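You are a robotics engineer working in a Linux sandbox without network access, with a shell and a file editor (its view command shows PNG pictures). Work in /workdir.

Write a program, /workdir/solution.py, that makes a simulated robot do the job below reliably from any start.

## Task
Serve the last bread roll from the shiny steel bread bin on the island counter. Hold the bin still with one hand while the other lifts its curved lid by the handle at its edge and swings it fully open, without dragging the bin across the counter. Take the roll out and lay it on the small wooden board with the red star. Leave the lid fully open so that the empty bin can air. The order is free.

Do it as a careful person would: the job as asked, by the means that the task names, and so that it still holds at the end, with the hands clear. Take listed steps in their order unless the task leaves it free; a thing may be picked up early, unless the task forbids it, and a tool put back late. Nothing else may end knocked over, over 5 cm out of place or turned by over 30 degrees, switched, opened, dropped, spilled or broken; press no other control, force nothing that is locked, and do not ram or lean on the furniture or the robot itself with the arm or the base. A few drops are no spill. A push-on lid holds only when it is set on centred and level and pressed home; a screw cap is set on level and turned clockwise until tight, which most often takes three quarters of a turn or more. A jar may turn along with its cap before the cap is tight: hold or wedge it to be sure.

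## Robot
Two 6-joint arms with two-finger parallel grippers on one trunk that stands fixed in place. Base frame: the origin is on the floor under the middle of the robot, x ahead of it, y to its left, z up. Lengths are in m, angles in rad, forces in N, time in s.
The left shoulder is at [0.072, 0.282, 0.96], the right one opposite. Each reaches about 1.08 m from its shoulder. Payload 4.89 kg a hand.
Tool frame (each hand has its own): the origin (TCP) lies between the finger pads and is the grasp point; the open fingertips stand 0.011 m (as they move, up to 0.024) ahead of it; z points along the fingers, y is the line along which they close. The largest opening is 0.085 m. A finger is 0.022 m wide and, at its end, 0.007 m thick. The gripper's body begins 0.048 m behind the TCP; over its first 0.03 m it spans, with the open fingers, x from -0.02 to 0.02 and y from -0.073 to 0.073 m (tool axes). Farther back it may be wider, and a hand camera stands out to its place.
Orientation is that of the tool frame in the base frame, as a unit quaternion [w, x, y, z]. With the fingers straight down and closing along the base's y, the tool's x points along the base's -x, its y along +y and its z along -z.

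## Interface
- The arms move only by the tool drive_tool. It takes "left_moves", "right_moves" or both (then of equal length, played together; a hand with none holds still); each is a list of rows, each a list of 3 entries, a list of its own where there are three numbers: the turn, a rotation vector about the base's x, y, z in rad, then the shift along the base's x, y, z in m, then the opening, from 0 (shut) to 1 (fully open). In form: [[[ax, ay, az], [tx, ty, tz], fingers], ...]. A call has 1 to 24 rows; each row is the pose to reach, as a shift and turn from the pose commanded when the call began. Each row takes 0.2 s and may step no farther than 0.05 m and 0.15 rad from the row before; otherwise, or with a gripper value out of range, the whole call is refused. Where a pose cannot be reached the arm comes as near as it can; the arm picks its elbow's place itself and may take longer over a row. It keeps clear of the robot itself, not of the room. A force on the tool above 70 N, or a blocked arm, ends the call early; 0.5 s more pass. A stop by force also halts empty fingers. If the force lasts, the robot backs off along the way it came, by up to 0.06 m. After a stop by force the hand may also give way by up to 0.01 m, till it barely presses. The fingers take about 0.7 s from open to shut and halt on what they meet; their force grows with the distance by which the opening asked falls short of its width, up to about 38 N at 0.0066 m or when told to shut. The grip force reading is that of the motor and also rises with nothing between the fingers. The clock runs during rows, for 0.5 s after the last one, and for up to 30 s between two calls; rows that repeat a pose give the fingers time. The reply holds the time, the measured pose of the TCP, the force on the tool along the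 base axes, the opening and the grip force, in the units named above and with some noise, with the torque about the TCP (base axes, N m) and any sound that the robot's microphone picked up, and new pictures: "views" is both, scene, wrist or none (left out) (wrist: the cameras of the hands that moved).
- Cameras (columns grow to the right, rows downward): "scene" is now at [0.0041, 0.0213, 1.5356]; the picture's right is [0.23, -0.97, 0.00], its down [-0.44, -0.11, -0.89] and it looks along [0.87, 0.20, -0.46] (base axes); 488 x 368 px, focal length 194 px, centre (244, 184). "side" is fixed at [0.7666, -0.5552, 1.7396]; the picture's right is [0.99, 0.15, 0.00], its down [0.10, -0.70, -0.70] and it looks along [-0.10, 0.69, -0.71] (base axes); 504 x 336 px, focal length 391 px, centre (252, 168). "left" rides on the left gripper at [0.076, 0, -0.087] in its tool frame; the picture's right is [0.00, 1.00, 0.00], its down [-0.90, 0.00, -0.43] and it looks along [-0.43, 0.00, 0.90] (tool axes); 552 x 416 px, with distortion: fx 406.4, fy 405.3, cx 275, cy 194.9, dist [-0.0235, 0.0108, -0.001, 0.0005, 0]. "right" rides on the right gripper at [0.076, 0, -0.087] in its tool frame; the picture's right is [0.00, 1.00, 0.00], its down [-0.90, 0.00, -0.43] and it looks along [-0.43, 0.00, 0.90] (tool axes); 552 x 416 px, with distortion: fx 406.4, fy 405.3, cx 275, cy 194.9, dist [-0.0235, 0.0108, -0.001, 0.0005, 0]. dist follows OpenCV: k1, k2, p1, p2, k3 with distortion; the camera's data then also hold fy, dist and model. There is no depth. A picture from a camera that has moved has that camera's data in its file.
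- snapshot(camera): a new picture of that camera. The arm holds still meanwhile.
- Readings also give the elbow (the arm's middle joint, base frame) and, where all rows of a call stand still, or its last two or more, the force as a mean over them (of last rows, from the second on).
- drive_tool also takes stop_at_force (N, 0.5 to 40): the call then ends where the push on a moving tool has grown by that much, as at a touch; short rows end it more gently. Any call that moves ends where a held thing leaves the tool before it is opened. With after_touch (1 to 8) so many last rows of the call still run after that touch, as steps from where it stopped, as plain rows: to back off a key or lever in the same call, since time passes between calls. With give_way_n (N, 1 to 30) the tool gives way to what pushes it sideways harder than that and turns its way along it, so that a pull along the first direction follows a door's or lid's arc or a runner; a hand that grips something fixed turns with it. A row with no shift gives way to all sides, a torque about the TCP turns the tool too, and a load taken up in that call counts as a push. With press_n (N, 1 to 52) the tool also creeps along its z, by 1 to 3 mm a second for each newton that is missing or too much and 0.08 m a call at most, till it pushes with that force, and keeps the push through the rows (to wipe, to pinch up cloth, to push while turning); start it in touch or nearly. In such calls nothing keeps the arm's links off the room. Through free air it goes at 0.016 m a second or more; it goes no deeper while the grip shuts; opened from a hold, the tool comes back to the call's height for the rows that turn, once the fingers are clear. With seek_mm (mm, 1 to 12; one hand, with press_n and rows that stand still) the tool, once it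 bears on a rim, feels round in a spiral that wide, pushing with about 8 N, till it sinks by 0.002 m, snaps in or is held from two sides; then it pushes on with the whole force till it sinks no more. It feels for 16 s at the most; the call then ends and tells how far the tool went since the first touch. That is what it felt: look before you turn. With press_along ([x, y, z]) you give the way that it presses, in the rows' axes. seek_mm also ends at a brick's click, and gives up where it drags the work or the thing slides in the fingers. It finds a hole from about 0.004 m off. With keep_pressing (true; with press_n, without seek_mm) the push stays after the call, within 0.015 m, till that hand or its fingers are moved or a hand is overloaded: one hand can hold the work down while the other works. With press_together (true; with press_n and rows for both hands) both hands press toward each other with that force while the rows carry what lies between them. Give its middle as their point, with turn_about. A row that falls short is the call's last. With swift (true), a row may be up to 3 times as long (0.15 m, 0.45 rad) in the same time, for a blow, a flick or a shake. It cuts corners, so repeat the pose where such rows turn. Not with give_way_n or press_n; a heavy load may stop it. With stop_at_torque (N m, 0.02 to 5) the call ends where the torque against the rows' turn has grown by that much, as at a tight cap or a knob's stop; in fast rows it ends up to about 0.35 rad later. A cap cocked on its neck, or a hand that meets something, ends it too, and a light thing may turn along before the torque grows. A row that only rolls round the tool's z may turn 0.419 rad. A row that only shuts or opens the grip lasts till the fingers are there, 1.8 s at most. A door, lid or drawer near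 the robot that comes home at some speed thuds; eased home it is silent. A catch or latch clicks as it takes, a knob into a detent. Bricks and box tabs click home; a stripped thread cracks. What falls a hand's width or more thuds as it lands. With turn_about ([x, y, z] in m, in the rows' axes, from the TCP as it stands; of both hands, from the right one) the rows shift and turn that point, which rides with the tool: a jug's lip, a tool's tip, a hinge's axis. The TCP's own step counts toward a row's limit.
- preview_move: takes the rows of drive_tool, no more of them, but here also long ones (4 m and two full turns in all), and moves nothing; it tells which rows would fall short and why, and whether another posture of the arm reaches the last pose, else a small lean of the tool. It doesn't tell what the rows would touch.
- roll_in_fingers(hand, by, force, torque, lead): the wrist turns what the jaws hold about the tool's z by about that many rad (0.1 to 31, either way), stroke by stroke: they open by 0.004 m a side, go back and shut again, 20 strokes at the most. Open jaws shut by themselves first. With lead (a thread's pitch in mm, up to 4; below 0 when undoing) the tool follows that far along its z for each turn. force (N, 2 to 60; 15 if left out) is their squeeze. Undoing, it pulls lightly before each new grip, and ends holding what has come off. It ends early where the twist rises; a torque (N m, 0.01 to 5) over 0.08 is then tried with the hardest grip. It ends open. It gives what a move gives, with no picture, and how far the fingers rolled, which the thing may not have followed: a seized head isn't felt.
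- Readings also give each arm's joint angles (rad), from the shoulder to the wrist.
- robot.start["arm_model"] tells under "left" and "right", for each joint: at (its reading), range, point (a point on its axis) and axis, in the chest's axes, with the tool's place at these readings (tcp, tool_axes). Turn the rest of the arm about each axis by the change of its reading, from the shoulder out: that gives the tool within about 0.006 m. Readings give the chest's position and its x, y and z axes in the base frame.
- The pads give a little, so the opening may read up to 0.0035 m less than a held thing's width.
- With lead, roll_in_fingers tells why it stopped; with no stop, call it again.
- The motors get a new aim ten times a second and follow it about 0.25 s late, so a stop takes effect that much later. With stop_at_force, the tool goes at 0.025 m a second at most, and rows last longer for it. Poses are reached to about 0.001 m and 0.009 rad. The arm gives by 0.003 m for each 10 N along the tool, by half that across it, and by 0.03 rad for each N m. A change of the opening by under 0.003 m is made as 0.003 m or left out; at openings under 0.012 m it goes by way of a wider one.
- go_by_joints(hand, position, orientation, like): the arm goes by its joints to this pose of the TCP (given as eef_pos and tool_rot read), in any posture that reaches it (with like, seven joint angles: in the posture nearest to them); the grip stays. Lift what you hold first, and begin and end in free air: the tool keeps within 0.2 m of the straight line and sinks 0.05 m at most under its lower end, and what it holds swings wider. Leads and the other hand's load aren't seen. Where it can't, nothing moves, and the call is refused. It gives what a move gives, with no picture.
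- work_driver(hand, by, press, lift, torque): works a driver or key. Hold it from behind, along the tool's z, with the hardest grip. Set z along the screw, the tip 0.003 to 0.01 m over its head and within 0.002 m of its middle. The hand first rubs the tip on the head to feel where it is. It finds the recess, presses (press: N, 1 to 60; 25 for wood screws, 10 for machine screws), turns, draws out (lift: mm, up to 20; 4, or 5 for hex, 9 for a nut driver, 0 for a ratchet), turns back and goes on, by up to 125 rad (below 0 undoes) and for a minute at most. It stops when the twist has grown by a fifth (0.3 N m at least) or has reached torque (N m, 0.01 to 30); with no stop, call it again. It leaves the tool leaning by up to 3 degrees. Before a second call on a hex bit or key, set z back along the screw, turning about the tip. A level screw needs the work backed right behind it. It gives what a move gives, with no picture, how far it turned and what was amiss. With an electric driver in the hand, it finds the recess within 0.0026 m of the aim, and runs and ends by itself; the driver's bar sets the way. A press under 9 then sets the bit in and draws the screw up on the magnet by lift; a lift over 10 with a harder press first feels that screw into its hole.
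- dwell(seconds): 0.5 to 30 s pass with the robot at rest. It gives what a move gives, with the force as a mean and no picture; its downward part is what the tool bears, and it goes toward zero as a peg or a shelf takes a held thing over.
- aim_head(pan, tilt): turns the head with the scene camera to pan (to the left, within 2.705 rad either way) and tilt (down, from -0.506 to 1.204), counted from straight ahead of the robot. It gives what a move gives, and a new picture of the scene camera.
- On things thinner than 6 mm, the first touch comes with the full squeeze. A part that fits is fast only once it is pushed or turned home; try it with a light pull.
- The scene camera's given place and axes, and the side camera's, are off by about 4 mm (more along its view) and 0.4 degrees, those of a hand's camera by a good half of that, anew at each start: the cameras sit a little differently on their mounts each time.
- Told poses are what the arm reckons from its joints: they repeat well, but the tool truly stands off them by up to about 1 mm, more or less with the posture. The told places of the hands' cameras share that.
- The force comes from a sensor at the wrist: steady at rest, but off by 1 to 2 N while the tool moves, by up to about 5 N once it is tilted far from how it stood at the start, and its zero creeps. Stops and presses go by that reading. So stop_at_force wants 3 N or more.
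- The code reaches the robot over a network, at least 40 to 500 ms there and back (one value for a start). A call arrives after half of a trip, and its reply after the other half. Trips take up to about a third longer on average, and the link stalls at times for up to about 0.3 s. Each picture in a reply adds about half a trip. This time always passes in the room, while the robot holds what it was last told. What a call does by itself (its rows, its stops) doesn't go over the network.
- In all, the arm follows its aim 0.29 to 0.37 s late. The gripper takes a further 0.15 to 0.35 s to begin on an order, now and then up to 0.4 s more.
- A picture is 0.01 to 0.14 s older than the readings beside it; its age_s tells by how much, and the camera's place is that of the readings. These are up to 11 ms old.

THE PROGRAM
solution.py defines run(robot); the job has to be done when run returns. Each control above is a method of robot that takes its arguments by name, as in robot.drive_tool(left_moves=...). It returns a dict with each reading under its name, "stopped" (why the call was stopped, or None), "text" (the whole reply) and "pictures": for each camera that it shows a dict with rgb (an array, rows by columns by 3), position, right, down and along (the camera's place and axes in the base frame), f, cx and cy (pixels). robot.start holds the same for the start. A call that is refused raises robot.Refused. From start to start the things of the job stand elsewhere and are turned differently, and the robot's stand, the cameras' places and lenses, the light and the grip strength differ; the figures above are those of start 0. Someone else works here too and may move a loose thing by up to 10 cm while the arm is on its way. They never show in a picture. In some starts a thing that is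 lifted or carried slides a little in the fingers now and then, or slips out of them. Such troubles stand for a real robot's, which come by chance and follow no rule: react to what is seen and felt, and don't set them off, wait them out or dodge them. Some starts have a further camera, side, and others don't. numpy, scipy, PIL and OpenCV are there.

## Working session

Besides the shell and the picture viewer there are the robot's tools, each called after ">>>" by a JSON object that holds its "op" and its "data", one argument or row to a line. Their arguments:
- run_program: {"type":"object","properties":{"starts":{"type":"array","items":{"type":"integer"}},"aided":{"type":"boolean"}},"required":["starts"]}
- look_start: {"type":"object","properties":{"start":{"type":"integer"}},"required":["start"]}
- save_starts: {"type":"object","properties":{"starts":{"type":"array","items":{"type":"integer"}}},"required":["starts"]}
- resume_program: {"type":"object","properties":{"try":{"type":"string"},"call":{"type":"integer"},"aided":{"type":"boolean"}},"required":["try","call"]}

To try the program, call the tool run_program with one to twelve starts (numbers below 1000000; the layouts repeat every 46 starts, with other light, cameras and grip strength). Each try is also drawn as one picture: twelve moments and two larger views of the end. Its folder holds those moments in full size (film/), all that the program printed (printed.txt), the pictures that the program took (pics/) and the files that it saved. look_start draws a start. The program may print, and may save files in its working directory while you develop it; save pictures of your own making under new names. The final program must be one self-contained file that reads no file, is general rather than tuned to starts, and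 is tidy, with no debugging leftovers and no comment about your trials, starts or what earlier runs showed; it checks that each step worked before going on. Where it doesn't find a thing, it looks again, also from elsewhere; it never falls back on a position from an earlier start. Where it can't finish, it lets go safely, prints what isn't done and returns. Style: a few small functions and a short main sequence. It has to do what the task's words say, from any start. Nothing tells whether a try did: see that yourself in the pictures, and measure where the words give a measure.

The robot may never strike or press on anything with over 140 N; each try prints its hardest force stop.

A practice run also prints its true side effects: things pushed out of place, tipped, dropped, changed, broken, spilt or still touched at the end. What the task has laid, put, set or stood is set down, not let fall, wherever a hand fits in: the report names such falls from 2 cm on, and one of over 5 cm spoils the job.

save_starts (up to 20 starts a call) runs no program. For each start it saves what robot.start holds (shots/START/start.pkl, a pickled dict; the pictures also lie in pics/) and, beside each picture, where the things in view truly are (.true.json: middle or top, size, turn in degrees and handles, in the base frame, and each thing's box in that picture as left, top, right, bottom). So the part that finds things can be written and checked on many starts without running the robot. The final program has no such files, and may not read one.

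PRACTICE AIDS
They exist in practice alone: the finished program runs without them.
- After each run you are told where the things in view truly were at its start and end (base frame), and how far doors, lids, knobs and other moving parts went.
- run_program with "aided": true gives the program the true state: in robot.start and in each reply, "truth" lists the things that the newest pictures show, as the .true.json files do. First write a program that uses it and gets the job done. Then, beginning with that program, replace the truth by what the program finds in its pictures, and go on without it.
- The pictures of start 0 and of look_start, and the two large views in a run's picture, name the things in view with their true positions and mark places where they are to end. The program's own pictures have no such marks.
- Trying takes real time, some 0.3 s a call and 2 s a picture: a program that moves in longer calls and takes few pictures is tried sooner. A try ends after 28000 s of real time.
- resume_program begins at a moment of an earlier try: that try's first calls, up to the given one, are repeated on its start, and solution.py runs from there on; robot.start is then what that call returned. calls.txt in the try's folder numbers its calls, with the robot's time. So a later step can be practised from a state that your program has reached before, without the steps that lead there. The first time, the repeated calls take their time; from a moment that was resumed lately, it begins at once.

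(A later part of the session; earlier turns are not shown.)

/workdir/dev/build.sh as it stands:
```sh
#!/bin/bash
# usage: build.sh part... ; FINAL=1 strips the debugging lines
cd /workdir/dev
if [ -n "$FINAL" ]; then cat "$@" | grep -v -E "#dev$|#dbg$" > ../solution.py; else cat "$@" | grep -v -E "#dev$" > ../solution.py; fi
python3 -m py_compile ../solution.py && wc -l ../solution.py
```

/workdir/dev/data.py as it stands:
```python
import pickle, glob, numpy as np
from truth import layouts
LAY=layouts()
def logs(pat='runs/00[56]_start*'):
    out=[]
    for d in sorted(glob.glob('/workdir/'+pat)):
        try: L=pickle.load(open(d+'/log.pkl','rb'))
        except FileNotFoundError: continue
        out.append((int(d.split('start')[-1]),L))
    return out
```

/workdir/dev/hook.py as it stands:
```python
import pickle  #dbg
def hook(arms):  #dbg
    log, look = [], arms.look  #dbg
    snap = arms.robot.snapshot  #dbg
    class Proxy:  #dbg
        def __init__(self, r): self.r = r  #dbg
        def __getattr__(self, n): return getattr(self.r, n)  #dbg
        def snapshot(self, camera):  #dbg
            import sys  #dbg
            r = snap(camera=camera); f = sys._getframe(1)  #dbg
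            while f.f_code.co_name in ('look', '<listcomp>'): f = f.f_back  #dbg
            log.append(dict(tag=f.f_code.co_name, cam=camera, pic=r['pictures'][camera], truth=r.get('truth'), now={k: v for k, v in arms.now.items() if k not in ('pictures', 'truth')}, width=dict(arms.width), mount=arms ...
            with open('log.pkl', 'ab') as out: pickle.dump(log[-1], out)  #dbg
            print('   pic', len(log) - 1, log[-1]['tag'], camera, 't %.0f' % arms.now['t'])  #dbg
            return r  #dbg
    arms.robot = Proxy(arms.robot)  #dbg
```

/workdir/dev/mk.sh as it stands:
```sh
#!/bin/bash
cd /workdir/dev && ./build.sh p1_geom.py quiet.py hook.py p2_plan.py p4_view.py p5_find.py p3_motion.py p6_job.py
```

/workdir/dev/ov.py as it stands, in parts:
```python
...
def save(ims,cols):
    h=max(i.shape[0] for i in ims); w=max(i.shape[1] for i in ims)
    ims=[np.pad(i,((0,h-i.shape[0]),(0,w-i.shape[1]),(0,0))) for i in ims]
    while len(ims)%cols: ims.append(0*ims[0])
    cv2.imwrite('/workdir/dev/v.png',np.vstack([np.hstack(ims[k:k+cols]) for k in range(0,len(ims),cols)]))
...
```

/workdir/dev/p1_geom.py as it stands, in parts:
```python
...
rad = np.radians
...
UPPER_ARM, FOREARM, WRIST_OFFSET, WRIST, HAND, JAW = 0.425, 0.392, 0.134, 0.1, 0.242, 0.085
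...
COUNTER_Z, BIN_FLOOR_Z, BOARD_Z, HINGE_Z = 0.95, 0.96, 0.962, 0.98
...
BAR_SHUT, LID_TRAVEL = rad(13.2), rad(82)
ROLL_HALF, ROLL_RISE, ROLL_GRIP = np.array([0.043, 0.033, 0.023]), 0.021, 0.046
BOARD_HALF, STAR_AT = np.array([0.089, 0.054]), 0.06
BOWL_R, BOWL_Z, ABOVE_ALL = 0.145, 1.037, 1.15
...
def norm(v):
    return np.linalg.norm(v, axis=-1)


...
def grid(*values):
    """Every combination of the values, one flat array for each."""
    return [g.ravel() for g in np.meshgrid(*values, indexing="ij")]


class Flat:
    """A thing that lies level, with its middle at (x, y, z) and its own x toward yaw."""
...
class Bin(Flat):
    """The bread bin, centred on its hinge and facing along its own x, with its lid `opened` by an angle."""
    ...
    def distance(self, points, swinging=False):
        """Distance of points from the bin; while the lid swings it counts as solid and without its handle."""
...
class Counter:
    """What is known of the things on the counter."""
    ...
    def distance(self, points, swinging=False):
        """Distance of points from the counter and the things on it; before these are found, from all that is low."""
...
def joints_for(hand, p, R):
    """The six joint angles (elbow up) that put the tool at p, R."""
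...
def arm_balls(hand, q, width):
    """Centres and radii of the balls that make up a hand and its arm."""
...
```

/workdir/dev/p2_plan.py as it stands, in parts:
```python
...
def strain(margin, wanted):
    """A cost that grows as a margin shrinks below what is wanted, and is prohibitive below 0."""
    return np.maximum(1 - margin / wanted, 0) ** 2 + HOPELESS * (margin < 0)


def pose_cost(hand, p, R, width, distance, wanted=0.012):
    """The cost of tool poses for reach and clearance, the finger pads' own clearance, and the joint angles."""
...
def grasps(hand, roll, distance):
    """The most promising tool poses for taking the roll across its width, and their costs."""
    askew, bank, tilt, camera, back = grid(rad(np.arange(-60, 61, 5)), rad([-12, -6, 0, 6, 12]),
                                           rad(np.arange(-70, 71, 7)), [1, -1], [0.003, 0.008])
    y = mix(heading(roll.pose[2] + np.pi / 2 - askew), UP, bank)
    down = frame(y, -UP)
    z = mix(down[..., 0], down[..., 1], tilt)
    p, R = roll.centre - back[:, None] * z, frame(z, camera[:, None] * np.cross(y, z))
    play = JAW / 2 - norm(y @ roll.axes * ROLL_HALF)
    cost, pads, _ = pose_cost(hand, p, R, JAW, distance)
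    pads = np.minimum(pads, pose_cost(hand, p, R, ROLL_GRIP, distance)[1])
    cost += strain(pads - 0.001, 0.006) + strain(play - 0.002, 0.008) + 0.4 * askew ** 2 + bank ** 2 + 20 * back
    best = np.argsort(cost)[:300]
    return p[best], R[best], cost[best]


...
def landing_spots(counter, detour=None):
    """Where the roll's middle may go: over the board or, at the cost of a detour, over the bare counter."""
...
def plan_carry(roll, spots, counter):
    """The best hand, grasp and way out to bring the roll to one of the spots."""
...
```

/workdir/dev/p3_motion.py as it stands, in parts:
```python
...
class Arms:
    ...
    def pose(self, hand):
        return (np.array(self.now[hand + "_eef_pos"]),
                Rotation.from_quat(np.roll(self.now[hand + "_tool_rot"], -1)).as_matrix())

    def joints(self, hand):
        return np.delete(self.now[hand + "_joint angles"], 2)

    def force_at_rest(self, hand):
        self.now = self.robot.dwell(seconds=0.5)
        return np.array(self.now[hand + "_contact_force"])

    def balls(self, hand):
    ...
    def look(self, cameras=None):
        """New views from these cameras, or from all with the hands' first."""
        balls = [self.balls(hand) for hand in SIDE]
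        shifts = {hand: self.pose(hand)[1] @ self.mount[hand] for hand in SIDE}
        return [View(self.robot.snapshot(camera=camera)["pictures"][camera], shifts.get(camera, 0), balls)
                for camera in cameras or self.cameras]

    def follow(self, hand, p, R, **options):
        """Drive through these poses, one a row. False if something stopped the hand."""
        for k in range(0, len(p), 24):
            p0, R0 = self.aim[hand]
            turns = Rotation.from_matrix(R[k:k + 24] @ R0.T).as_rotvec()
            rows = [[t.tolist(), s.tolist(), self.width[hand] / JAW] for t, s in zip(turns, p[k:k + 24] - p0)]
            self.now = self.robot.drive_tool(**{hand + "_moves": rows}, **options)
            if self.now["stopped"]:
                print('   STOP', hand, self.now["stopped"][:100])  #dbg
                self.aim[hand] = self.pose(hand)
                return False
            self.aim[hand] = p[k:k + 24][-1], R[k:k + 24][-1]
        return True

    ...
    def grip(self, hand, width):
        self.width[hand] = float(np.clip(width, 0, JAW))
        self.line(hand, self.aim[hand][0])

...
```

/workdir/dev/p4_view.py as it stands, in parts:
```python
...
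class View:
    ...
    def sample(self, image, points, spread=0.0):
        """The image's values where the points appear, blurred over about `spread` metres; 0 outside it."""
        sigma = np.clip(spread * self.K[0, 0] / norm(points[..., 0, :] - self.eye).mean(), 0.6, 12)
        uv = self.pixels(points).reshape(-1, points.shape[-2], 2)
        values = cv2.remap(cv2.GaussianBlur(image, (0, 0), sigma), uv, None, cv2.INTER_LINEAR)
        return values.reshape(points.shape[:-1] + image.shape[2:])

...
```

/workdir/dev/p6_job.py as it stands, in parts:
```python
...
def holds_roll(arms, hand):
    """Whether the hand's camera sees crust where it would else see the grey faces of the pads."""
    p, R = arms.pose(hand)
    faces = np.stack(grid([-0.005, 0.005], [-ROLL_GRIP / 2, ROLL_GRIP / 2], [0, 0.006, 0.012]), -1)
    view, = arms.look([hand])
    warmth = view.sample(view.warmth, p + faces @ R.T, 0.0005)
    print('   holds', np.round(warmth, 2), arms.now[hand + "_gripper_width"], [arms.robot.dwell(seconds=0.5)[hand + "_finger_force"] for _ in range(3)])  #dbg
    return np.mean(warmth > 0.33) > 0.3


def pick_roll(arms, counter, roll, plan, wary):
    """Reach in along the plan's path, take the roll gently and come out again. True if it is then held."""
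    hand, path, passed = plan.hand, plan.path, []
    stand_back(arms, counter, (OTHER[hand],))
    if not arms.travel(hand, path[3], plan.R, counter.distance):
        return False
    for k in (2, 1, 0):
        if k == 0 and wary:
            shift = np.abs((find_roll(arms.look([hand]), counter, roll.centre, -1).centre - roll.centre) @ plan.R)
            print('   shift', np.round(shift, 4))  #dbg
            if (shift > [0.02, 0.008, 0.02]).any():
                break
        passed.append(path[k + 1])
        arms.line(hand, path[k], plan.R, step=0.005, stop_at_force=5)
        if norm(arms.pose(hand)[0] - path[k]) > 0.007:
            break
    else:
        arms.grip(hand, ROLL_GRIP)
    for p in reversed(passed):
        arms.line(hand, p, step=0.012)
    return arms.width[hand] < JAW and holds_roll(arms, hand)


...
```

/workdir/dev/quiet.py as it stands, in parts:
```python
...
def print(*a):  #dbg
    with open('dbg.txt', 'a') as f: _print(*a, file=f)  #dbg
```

View /workdir/dev/v.png

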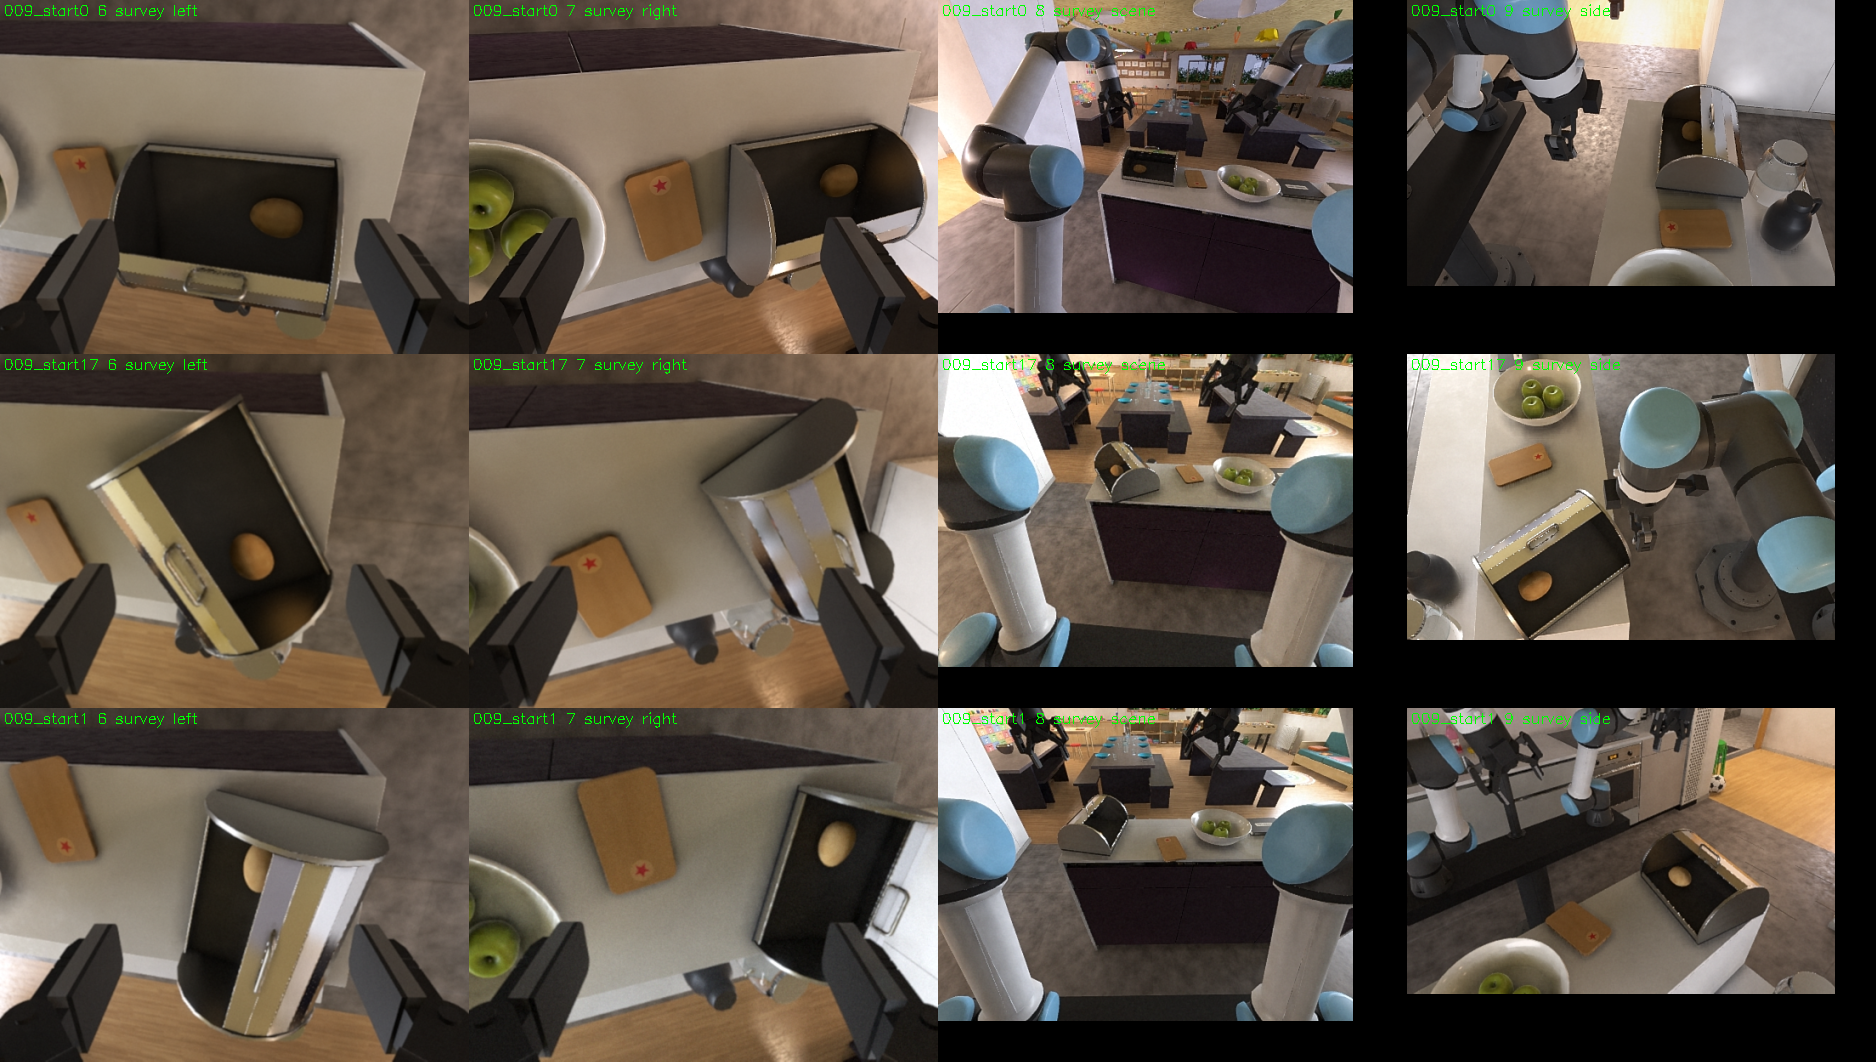

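```bash
cd /workdir/dev; ls ../runs/012_start4/pics | head -50 | tr '\n' ' '; python - <<'E'
import glob,cv2,numpy as np
from ov import save
fs=sorted(glob.glob('/workdir/runs/012_start4/pics/*right*.png'))[-20:]
ims=[cv2.resize(cv2.imread(f),None,fx=0.68,fy=0.68) for f in fs]
for f,i in zip(fs,ims): cv2.putText(i,f.split('/')[-1],(4,14),0,0.5,(0,255,0))
save(ims,5)
E
```

```text
108_side.json 108_side.png 109_left.json 109_left.png 110_right.json 110_right.png 111_scene.json 111_scene.png 113_right.json 113_right.png 115_right.json 115_right.png 120_right.json 120_right.png 135_right.json 135_right.png 137_right.json 137_right.png 145_right.json 145_right.png 147_right.json 147_right.png 151_right.json 151_right.png 157_right.json 157_right.png 159_right.json 159_right.png 167_right.json 167_right.png 169_right.json 169_right.png 174_right.json 174_right.png 179_right.json 179_right.png 181_right.json 181_right.png 189_right.json 189_right.png 192_right.json 192_right.png 196_right.json 196_right.png 201_right.json 201_right.png 204_right.json 204_right.png 
```

View /workdir/dev/v.png

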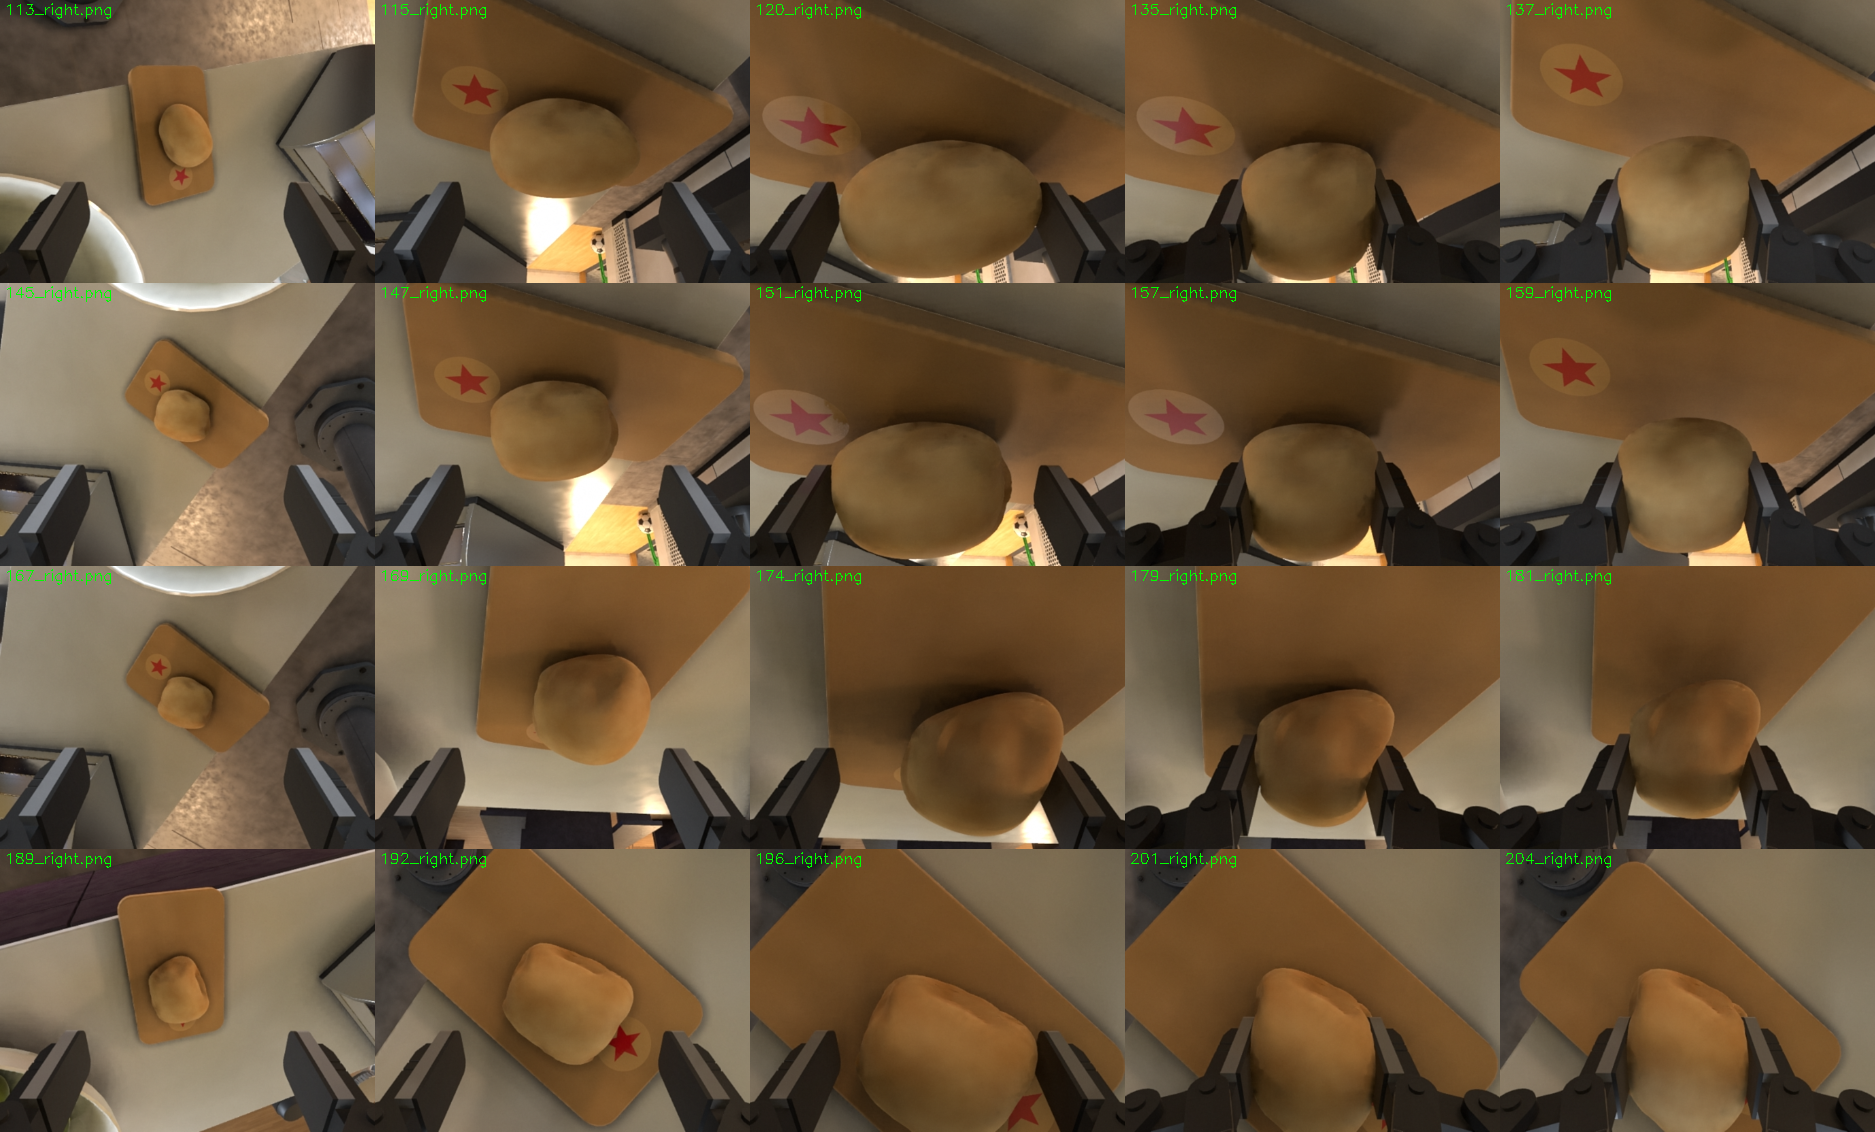

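```bash
cd /workdir/dev; cp -r /workdir/dev /workdir/dev_bak1; python - <<'E'
def sub(f,old,new):
    s=open(f).read(); assert old in s,(f,old); open(f,'w').write(s.replace(old,new))
sub('p1_geom.py',"ROLL_HALF, ROLL_RISE, ROLL_GRIP = np.array([0.043, 0.033, 0.023]), 0.021, 0.046","ROLL_HALF, ROLL_RISE, SQUEEZE = np.array([0.043, 0.033, 0.023]), 0.021, 0.68")
sub('p2_plan.py','''    """The most promising tool poses for taking the roll across its width, and their costs."""
    askew, bank, tilt, camera, back = grid(rad(np.arange(-60, 61, 5)), rad([-12, -6, 0, 6, 12]),
                                           rad(np.arange(-70, 71, 7)), [1, -1], [0.003, 0.008])''',
'''    """The most promising tool poses for taking the roll, best across its width, and their costs."""
    askew, bank, tilt, camera, back = grid(rad(np.arange(-90, 90, 5)), rad([-12, -6, 0, 6, 12]),
                                           rad(np.arange(-70, 71, 7)), [1, -1], [0.003, 0.008])''')
sub('p2_plan.py','''    play = JAW / 2 - norm(y @ roll.axes * ROLL_HALF)
    cost, pads, _ = pose_cost(hand, p, R, JAW, distance)
    pads = np.minimum(pads, pose_cost(hand, p, R, ROLL_GRIP, distance)[1])
    cost += strain(pads - 0.001, 0.006) + strain(play - 0.002, 0.008) + 0.4 * askew ** 2 + bank ** 2 + 20 * back
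''','''    cost, pads, _ = pose_cost(hand, p, R, JAW, distance)
    pads = np.minimum(pads, pose_cost(hand, p, R, SQUEEZE * 2 * ROLL_HALF[1], distance)[1])
    cost += strain(pads - 0.001, 0.006) + 0.9 * np.sin(askew) ** 2 + bank ** 2 + 20 * back
''')
sub('p6_job.py','''    """Whether the hand's camera sees crust where it would else see the grey faces of the pads."""
    p, R = arms.pose(hand)
    faces = np.stack(grid([-0.005, 0.005], [-ROLL_GRIP / 2, ROLL_GRIP / 2], [0, 0.006, 0.012]), -1)
    view, = arms.look([hand])
    warmth = view.sample(view.warmth, p + faces @ R.T, 0.0005)
    print('   holds', np.round(warmth, 2), arms.now[hand + "_gripper_width"], [arms.robot.dwell(seconds=0.5)[hand + "_finger_force"] for _ in range(3)])  #dbg
    return np.mean(warmth > 0.33) > 0.3
''','''    """Whether the fingers, half shut and at rest, feel something between them."""
    print('   holds', arms.now[hand + "_gripper_width"], [arms.robot.dwell(seconds=0.5)[hand + "_finger_force"] for _ in range(3)])  #dbg
    return 0.04 < arms.width[hand] < JAW and any(arms.rest()[hand + "_finger_force"] > 0.4 for _ in range(3))
''')
sub('p6_job.py',"arms.grip(hand, ROLL_GRIP)","arms.grip(hand, SQUEEZE * 2 * norm(plan.R[:, 1] @ roll.axes * ROLL_HALF))")
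sub('p6_job.py',"return arms.width[hand] < JAW and holds_roll(arms, hand)","return holds_roll(arms, hand)")
sub('p3_motion.py','''    def force_at_rest(self, hand):
        self.now = self.robot.dwell(seconds=0.5)
        return np.array(self.now[hand + "_contact_force"])
''','''    def rest(self):
        self.now = self.robot.dwell(seconds=0.5)
        return self.now

    def force_at_rest(self, hand):
        return np.array(self.rest()[hand + "_contact_force"])
''')
sub('p3_motion.py','''            if self.now["stopped"]:
''','''            if norm(self.pose(hand)[0] - p[k:k + 24][-1]) > 0.01 and not self.now["stopped"]: print('   SHORT', self.now['text'][:600].replace(chr(10), ' | '), np.round(self.joints(hand), 2), np.round(self.pose(hand)[0] - p[k:k + 24][-1], 3))  #dbg
            if self.now["stopped"]:
''')
E
cat > t5.py <<'E'
import sys,time
from ov import *
import p2_plan
p2_plan.print=lambda *a:None
rng=np.random.default_rng(int(sys.argv[1]))
for i in range(34):
    L=LAY[i]
    if i%2!=int(sys.argv[1])%2: continue
    out=[]
    for rep in range(2):
        c=Counter(); b=Bin(*L['bin'],LID_TRAVEL); c.bin=Bin(*(np.array(L['bin'])+rng.normal(size=3)*[.002,.002,.01]),LID_TRAVEL); c.board=Flat(*L['board'],BOARD_Z); c.bowl=Flat(0.87,-0.37,0,BOWL_Z)
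        r=b.centre+0.022*b.front-0.071*b.axis+rng.normal(size=3)*0.004
        roll=Flat(r[0],r[1],L['bin'][2]+np.pi/2+rng.normal()*0.12,BIN_FLOOR_Z+ROLL_RISE)
        t=time.time(); P=plan_carry(roll,landing_spots(c),c)
        out.append('%s %.2f askew %.0f clear %.3f'%(P.hand[0],P.cost,np.degrees(np.arcsin(abs(P.R[:,1]@roll.axes[:,0]))),(lambda b:(c.distance(b[0])-b[1])[12:].min())(arm_balls(P.hand,joints_for(P.hand,P.path[0],P.R),JAW))))
    print(i,'%.0f'%np.degrees(L['bin'][2]),out,'%.1fs'%(time.time()-t),flush=True)
E
(OMP_NUM_THREADS=1 python t5.py 0 > a.txt &  OMP_NUM_THREADS=1 python t5.py 1 > b.txt; wait); sort -n a.txt b.txt
```

```text
0 180 ['l 0.95 askew 40 clear 0.009', 'l 0.71 askew 45 clear 0.013'] 4.1s
1 258 ['r 1.00 askew 65 clear 0.016', 'r 1.03 askew 70 clear 0.016'] 4.5s
2 180 ['l 1.15 askew 30 clear 0.008', 'l 1.01 askew 25 clear 0.009'] 4.1s
3 171 ['l 0.80 askew 50 clear 0.016', 'l 0.60 askew 40 clear 0.014'] 4.1s
4 123 ['l 0.81 askew 50 clear 0.014', 'l 0.82 askew 40 clear 0.011'] 4.6s
5 241 ['r 0.93 askew 50 clear 0.016', 'r 0.90 askew 55 clear 0.014'] 4.2s
6 180 ['l 0.95 askew 60 clear 0.016', 'l 0.80 askew 50 clear 0.016'] 4.5s
7 180 ['l 0.88 askew 55 clear 0.016', 'l 0.69 askew 25 clear 0.010'] 4.6s
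8 161 ['l 0.95 askew 60 clear 0.016', 'l 0.65 askew 40 clear 0.015'] 4.3s
9 161 ['l 0.65 askew 40 clear 0.016', 'l 0.82 askew 35 clear 0.010'] 4.3s
10 256 ['r 1.38 askew 60 clear 0.010', 'r 1.17 askew 70 clear 0.011'] 4.0s
11 188 ['l 0.73 askew 30 clear 0.010', 'l 0.69 askew 40 clear 0.013'] 4.2s
12 104 ['l 0.88 askew 55 clear 0.015', 'l 0.67 askew 40 clear 0.017'] 4.1s
13 259 ['r 1.02 askew 65 clear 0.014', 'r 0.95 askew 60 clear 0.020'] 4.1s
14 127 ['l 1.99 askew 70 clear 0.010', 'l 1.62 askew 55 clear 0.013'] 4.0s
15 148 ['l 1.01 askew 65 clear 0.015', 'l 0.88 askew 55 clear 0.015'] 4.3s
16 180 ['r 0.83 askew 35 clear 0.010', 'r 0.65 askew 25 clear 0.010'] 4.5s
17 120 ['l 102.22 askew 50 clear 0.016', 'l 101.88 askew 25 clear 0.008'] 4.3s
18 108 ['l 0.88 askew 55 clear 0.014', 'l 0.95 askew 60 clear 0.017'] 4.5s
19 123 ['l 0.91 askew 30 clear 0.009', 'l 0.81 askew 25 clear 0.009'] 4.3s
20 160 ['l 0.59 askew 35 clear 0.014', 'l 0.73 askew 45 clear 0.016'] 4.3s
21 210 ['r 0.81 askew 50 clear 0.016', 'r 0.74 askew 45 clear 0.016'] 4.4s
22 157 ['l 1.26 askew 70 clear 0.013', 'l 1.51 askew 60 clear 0.008'] 4.5s
23 180 ['l 0.88 askew 40 clear 0.010', 'l 0.87 askew 35 clear 0.009'] 4.5s
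24 157 ['l 0.80 askew 50 clear 0.016', 'l 0.52 askew 20 clear 0.012'] 4.5s
25 113 ['l 101.99 askew 55 clear 0.016', 'l 101.94 askew 45 clear 0.017'] 3.8s
26 102 ['l 1.44 askew 65 clear 0.014', 'l 1.63 askew 60 clear 0.012'] 3.8s
27 102 ['l 0.78 askew 45 clear 0.012', 'l 0.83 askew 50 clear 0.013'] 4.1s
28 229 ['r 0.77 askew 45 clear 0.017', 'r 0.85 askew 55 clear 0.013'] 3.9s
29 127 ['l 101.67 askew 40 clear 0.016', 'l 101.87 askew 25 clear 0.011'] 4.1s
30 209 ['l 0.80 askew 50 clear 0.016', 'l 0.77 askew 35 clear 0.010'] 4.0s
31 111 ['l 0.81 askew 45 clear 0.016', 'l 0.79 askew 45 clear 0.016'] 3.9s
32 168 ['l 0.73 askew 45 clear 0.014', 'l 0.66 askew 25 clear 0.010'] 4.1s
33 174 ['l 0.88 askew 55 clear 0.015', 'l 0.88 askew 55 clear 0.016'] 4.3s
```

```bash
cd /workdir/dev; ./mk.sh
```

```text
991 ../solution.py
```

>>> {"op": "run_program", "data": {
  "starts": [3,10,11,12,13,14,15,16,18,19,20,21]
}}

```text
start 3: the program ran to its end; ended at 148 s after 80 calls; force stops 0; side effects: none; picture: runs/013_start3/film.png
truly, at the start (base frame, m): bread bin middle [0.874, 0.211, 1.029], turned -99.0 degrees; bread bin lid middle [0.8, 0.223, 1.06], turned to -0.0 degrees (shut 0.0, open 82.0); breakfast board middle [0.836, -0.11, 0.956], turned -87.0 degrees
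truly, at the end (base frame, m): bread bin middle [0.874, 0.211, 1.029], turned -99.0 degrees; bread bin lid middle [0.942, 0.201, 1.065], turned to 82.0 degrees (shut 0.0, open 82.0); bread roll middle [0.84, -0.111, 0.982]; breakfast board middle [0.836, -0.11, 0.956], turned -87.0 degrees
truly, parts that move: bread bin lid turns from 0 (shut) to 82 (open) degrees: -0 at the start, -0 to 82 on the way, 82 at the end; tin cupboard top drawer slides from 0 (shut) to 225 (open) mm: 0 at the start, 0 to 0 on the way, 0 at the end

start 10: the program ran to its end; ended at 159 s after 82 calls; force stops 0; side effects: none; picture: runs/013_start10/film.png
truly, at the start (base frame, m): bread bin middle [0.901, 0.169, 1.029], turned -14.0 degrees; bread bin lid middle [0.882, 0.097, 1.06], turned to -0.0 degrees (shut 0.0, open 82.0); breakfast board middle [0.805, -0.16, 0.956], turned 86.0 degrees
truly, at the end (base frame, m): bread bin middle [0.901, 0.17, 1.029], turned -14.0 degrees; bread bin lid middle [0.918, 0.236, 1.065], turned to 82.0 degrees (shut 0.0, open 82.0); bread roll middle [0.804, -0.162, 0.982]; breakfast board middle [0.805, -0.16, 0.956], turned 86.0 degrees
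truly, parts that move: bread bin lid turns from 0 (shut) to 82 (open) degrees: -0 at the start, -0 to 82 on the way, 82 at the end; tin cupboard top drawer slides from 0 (shut) to 225 (open) mm: 0 at the start, 0 to 0 on the way, 0 at the end; salad cupboard top drawer slides from 0 (shut) to 225 (open) mm: 0 at the start, 0 to 0 on the way, 0 at the end

start 11: the program ran to its end; ended at 187 s after 82 calls; force stops 0; side effects: none; picture: runs/013_start11/film.png
truly, at the start (base frame, m): bread bin middle [0.824, 0.273, 1.029], turned -82.0 degrees; bread bin lid middle [0.75, 0.263, 1.06], turned to -0.0 degrees (shut 0.0, open 82.0); breakfast board middle [0.674, -0.069, 0.956], turned -98.0 degrees
truly, at the end (base frame, m): bread bin middle [0.824, 0.273, 1.029], turned -82.0 degrees; bread bin lid middle [0.892, 0.283, 1.065], turned to 82.0 degrees (shut 0.0, open 82.0); bread roll middle [0.679, -0.064, 0.982]; breakfast board middle [0.674, -0.069, 0.956], turned -98.0 degrees; apple middle [0.743, -0.33, 0.988], turned 90.0 degrees; apple middle [0.813, -0.289, 0.988], turned 140.0 degrees; fruit bowl middle [0.79, -0.33, 0.993], turned 90.0 degrees
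truly, parts that move: bread bin lid turns from 0 (shut) to 82 (open) degrees: -0 at the start, -0 to 82 on the way, 82 at the end; tin cupboard top drawer slides from 0 (shut) to 225 (open) mm: 0 at the start, 0 to 0 on the way, 0 at the end; salad cupboard top drawer slides from 0 (shut) to 225 (open) mm: 0 at the start, 0 to 0 on the way, 0 at the end

start 12: the program ran to its end; ended at 172 s after 80 calls; force stops 0; side effects: none; picture: runs/013_start12/film.png
truly, at the start (base frame, m): bread bin middle [0.827, 0.204, 1.029], turned -166.0 degrees; bread bin lid middle [0.809, 0.277, 1.06], turned to -0.0 degrees (shut 0.0, open 82.0); breakfast board middle [0.776, -0.052, 0.956], turned 81.0 degrees
truly, at the end (base frame, m): bread bin middle [0.827, 0.204, 1.029], turned -166.0 degrees; bread bin lid middle [0.843, 0.137, 1.065], turned to 82.0 degrees (shut 0.0, open 82.0); bread roll middle [0.781, -0.044, 0.982]; breakfast board middle [0.776, -0.052, 0.956], turned 81.0 degrees; apple middle [0.743, -0.33, 0.988], turned 90.0 degrees; apple middle [0.813, -0.289, 0.988], turned 140.0 degrees; fruit bowl middle [0.79, -0.33, 0.993], turned 90.0 degrees
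truly, parts that move: bread bin lid turns from 0 (shut) to 82 (open) degrees: -0 at the start, -0 to 82 on the way, 82 at the end; tin cupboard top drawer slides from 0 (shut) to 225 (open) mm: 0 at the start, 0 to 0 on the way, 0 at the end

start 13: the program ran to its end; ended at 190 s after 84 calls; force stops 0; side effects: none; picture: runs/013_start13/film.png
truly, at the start (base frame, m): bread bin middle [0.839, 0.198, 1.029], turned -11.0 degrees; bread bin lid middle [0.825, 0.125, 1.06], turned to -0.0 degrees (shut 0.0, open 82.0); breakfast board middle [0.76, -0.131, 0.956], turned -114.0 degrees
truly, at the end (base frame, m): bread bin middle [0.839, 0.198, 1.029], turned -11.0 degrees; bread bin lid middle [0.852, 0.266, 1.065], turned to 82.0 degrees (shut 0.0, open 82.0); bread roll middle [0.769, -0.132, 0.982]; breakfast board middle [0.76, -0.131, 0.956], turned -114.0 degrees
truly, parts that move: bread bin lid turns from 0 (shut) to 82 (open) degrees: -0 at the start, -0 to 82 on the way, 82 at the end; tin cupboard top drawer slides from 0 (shut) to 225 (open) mm: 0 at the start, 0 to 0 on the way, 0 at the end; salad cupboard top drawer slides from 0 (shut) to 225 (open) mm: 0 at the start, 0 to 0 on the way, 0 at the end

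start 14: the program ran to its end; ended at 166 s after 82 calls; force stops 0; side effects: none; picture: runs/013_start14/film.png
truly, at the start (base frame, m): bread bin middle [0.796, 0.241, 1.029], turned -143.0 degrees; bread bin lid middle [0.751, 0.301, 1.06], turned to -0.0 degrees (shut 0.0, open 82.0); breakfast board middle [0.884, -0.145, 0.956], turned 95.0 degrees
truly, at the end (base frame, m): bread bin middle [0.797, 0.242, 1.029], turned -143.0 degrees; bread bin lid middle [0.838, 0.187, 1.065], turned to 82.0 degrees (shut 0.0, open 82.0); bread roll middle [0.887, -0.142, 0.982]; breakfast board middle [0.884, -0.145, 0.956], turned 95.0 degrees
truly, parts that move: bread bin lid turns from 0 (shut) to 82 (open) degrees: -0 at the start, -0 to 82 on the way, 82 at the end; tin cupboard top drawer slides from 0 (shut) to 225 (open) mm: 0 at the start, 0 to 0 on the way, 0 at the end

start 15: the program ran to its end; ended at 111 s after 54 calls; force stops 0; side effects: none; picture: runs/013_start15/film.png
truly, at the start (base frame, m): bread bin middle [0.825, 0.3, 1.029], turned -122.0 degrees; bread bin lid middle [0.762, 0.34, 1.06], turned to -0.0 degrees (shut 0.0, open 82.0); breakfast board middle [0.818, -0.012, 0.956], turned 115.0 degrees
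truly, at the end (base frame, m): bread bin middle [0.825, 0.3, 1.029], turned -122.0 degrees; bread bin lid middle [0.762, 0.34, 1.06], turned to -0.0 degrees (shut 0.0, open 82.0); breakfast board middle [0.818, -0.012, 0.956], turned 115.0 degrees; apple middle [0.793, -0.33, 0.988], turned 90.0 degrees
truly, parts that move: bread bin lid turns from 0 (shut) to 82 (open) degrees: -0 at the start, -0 to -0 on the way, -0 at the end; tin cupboard top drawer slides from 0 (shut) to 225 (open) mm: 0 at the start, 0 to 0 on the way, 0 at the end

start 16: the program ran to its end; ended at 153 s after 80 calls; force stops 0; side effects: none; picture: runs/013_start16/film.png
truly, at the start (base frame, m): bread bin middle [0.86, 0.15, 1.029], turned -90.0 degrees; bread bin lid middle [0.785, 0.15, 1.06], turned to -0.0 degrees (shut 0.0, open 82.0); breakfast board middle [0.814, -0.093, 0.956], turned 97.0 degrees
truly, at the end (base frame, m): bread bin middle [0.86, 0.15, 1.029], turned -90.0 degrees; bread bin lid middle [0.929, 0.15, 1.065], turned to 82.0 degrees (shut 0.0, open 82.0); bread roll middle [0.816, -0.089, 0.982]; breakfast board middle [0.814, -0.093, 0.956], turned 97.0 degrees
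truly, parts that move: bread bin lid turns from 0 (shut) to 82 (open) degrees: -0 at the start, -0 to 82 on the way, 82 at the end; tin cupboard top drawer slides from 0 (shut) to 225 (open) mm: 0 at the start, 0 to 0 on the way, 0 at the end

start 18: the program ran to its end; ended at 156 s after 81 calls; force stops 0; side effects: none; picture: runs/013_start18/film.png
truly, at the start (base frame, m): bread bin middle [0.849, 0.204, 1.029], turned -162.0 degrees; bread bin lid middle [0.826, 0.275, 1.06], turned to -0.0 degrees (shut 0.0, open 82.0); breakfast board middle [0.857, -0.1, 0.956], turned -80.0 degrees
truly, at the end (base frame, m): bread bin middle [0.849, 0.204, 1.029], turned -162.0 degrees; bread bin lid middle [0.87, 0.138, 1.065], turned to 82.0 degrees (shut 0.0, open 82.0); bread roll middle [0.838, -0.103, 0.982]; breakfast board middle [0.857, -0.1, 0.956], turned -80.0 degrees
truly, parts that move: bread bin lid turns from 0 (shut) to 82 (open) degrees: -0 at the start, -0 to 82 on the way, 82 at the end; tin cupboard top drawer slides from 0 (shut) to 225 (open) mm: 0 at the start, 0 to 0 on the way, 0 at the end; salad cupboard top drawer slides from 0 (shut) to 225 (open) mm: 0 at the start, 0 to 0 on the way, 0 at the end

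start 19: the program ran to its end; ended at 217 s after 114 calls; force stops 0; side effects: none; picture: runs/013_start19/film.png
truly, at the start (base frame, m): bread bin middle [0.893, 0.192, 1.029], turned -147.0 degrees; bread bin lid middle [0.853, 0.255, 1.06], turned to -0.0 degrees (shut 0.0, open 82.0); breakfast board middle [0.865, -0.123, 0.956], turned -179.0 degrees
truly, at the end (base frame, m): bread bin middle [0.893, 0.192, 1.029], turned -147.0 degrees; bread bin lid middle [0.93, 0.134, 1.065], turned to 82.0 degrees (shut 0.0, open 82.0); bread roll middle [0.867, -0.121, 0.982]; breakfast board middle [0.865, -0.123, 0.956], turned -179.0 degrees
truly, parts that move: bread bin lid turns from 0 (shut) to 82 (open) degrees: -0 at the start, -0 to 82 on the way, 82 at the end; tin cupboard top drawer slides from 0 (shut) to 225 (open) mm: 0 at the start, 0 to 0 on the way, 0 at the end; salad cupboard top drawer slides from 0 (shut) to 225 (open) mm: 0 at the start, 0 to 0 on the way, 0 at the end

start 20: the program ran to its end; ended at 158 s after 82 calls; force stops 0; side effects: none; picture: runs/013_start20/film.png
truly, at the start (base frame, m): bread bin middle [0.848, 0.247, 1.029], turned -110.0 degrees; bread bin lid middle [0.777, 0.273, 1.06], turned to -0.0 degrees (shut 0.0, open 82.0); breakfast board middle [0.859, -0.108, 0.956], turned -109.0 degrees
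truly, at the end (base frame, m): bread bin middle [0.848, 0.247, 1.029], turned -110.0 degrees; bread bin lid middle [0.913, 0.224, 1.065], turned to 82.0 degrees (shut 0.0, open 82.0); bread roll middle [0.863, -0.104, 0.982]; breakfast board middle [0.859, -0.108, 0.956], turned -109.0 degrees
truly, parts that move: bread bin lid turns from 0 (shut) to 82 (open) degrees: -0 at the start, -0 to 82 on the way, 82 at the end; tin cupboard top drawer slides from 0 (shut) to 225 (open) mm: 0 at the start, 0 to 0 on the way, 0 at the end

start 21: the program ran to its end; ended at 181 s after 82 calls; force stops 0; side effects: none; picture: runs/013_start21/film.png
truly, at the start (base frame, m): bread bin middle [0.842, 0.204, 1.029], turned -60.0 degrees; bread bin lid middle [0.777, 0.167, 1.06], turned to -0.0 degrees (shut 0.0, open 82.0); breakfast board middle [0.888, -0.151, 0.956], turned 95.0 degrees
truly, at the end (base frame, m): bread bin middle [0.842, 0.204, 1.029], turned -60.0 degrees; bread bin lid middle [0.902, 0.238, 1.065], turned to 82.0 degrees (shut 0.0, open 82.0); bread roll middle [0.892, -0.153, 0.982]; breakfast board middle [0.888, -0.151, 0.956], turned 95.0 degrees
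truly, parts that move: bread bin lid turns from 0 (shut) to 82 (open) degrees: -0 at the start, -0 to 82 on the way, 82 at the end; tin cupboard top drawer slides from 0 (shut) to 225 (open) mm: 0 at the start, 0 to 0 on the way, 0 at the end; salad cupboard top drawer slides from 0 (shut) to 225 (open) mm: 0 at the start, 0 to 0 on the way, 0 at the end
```

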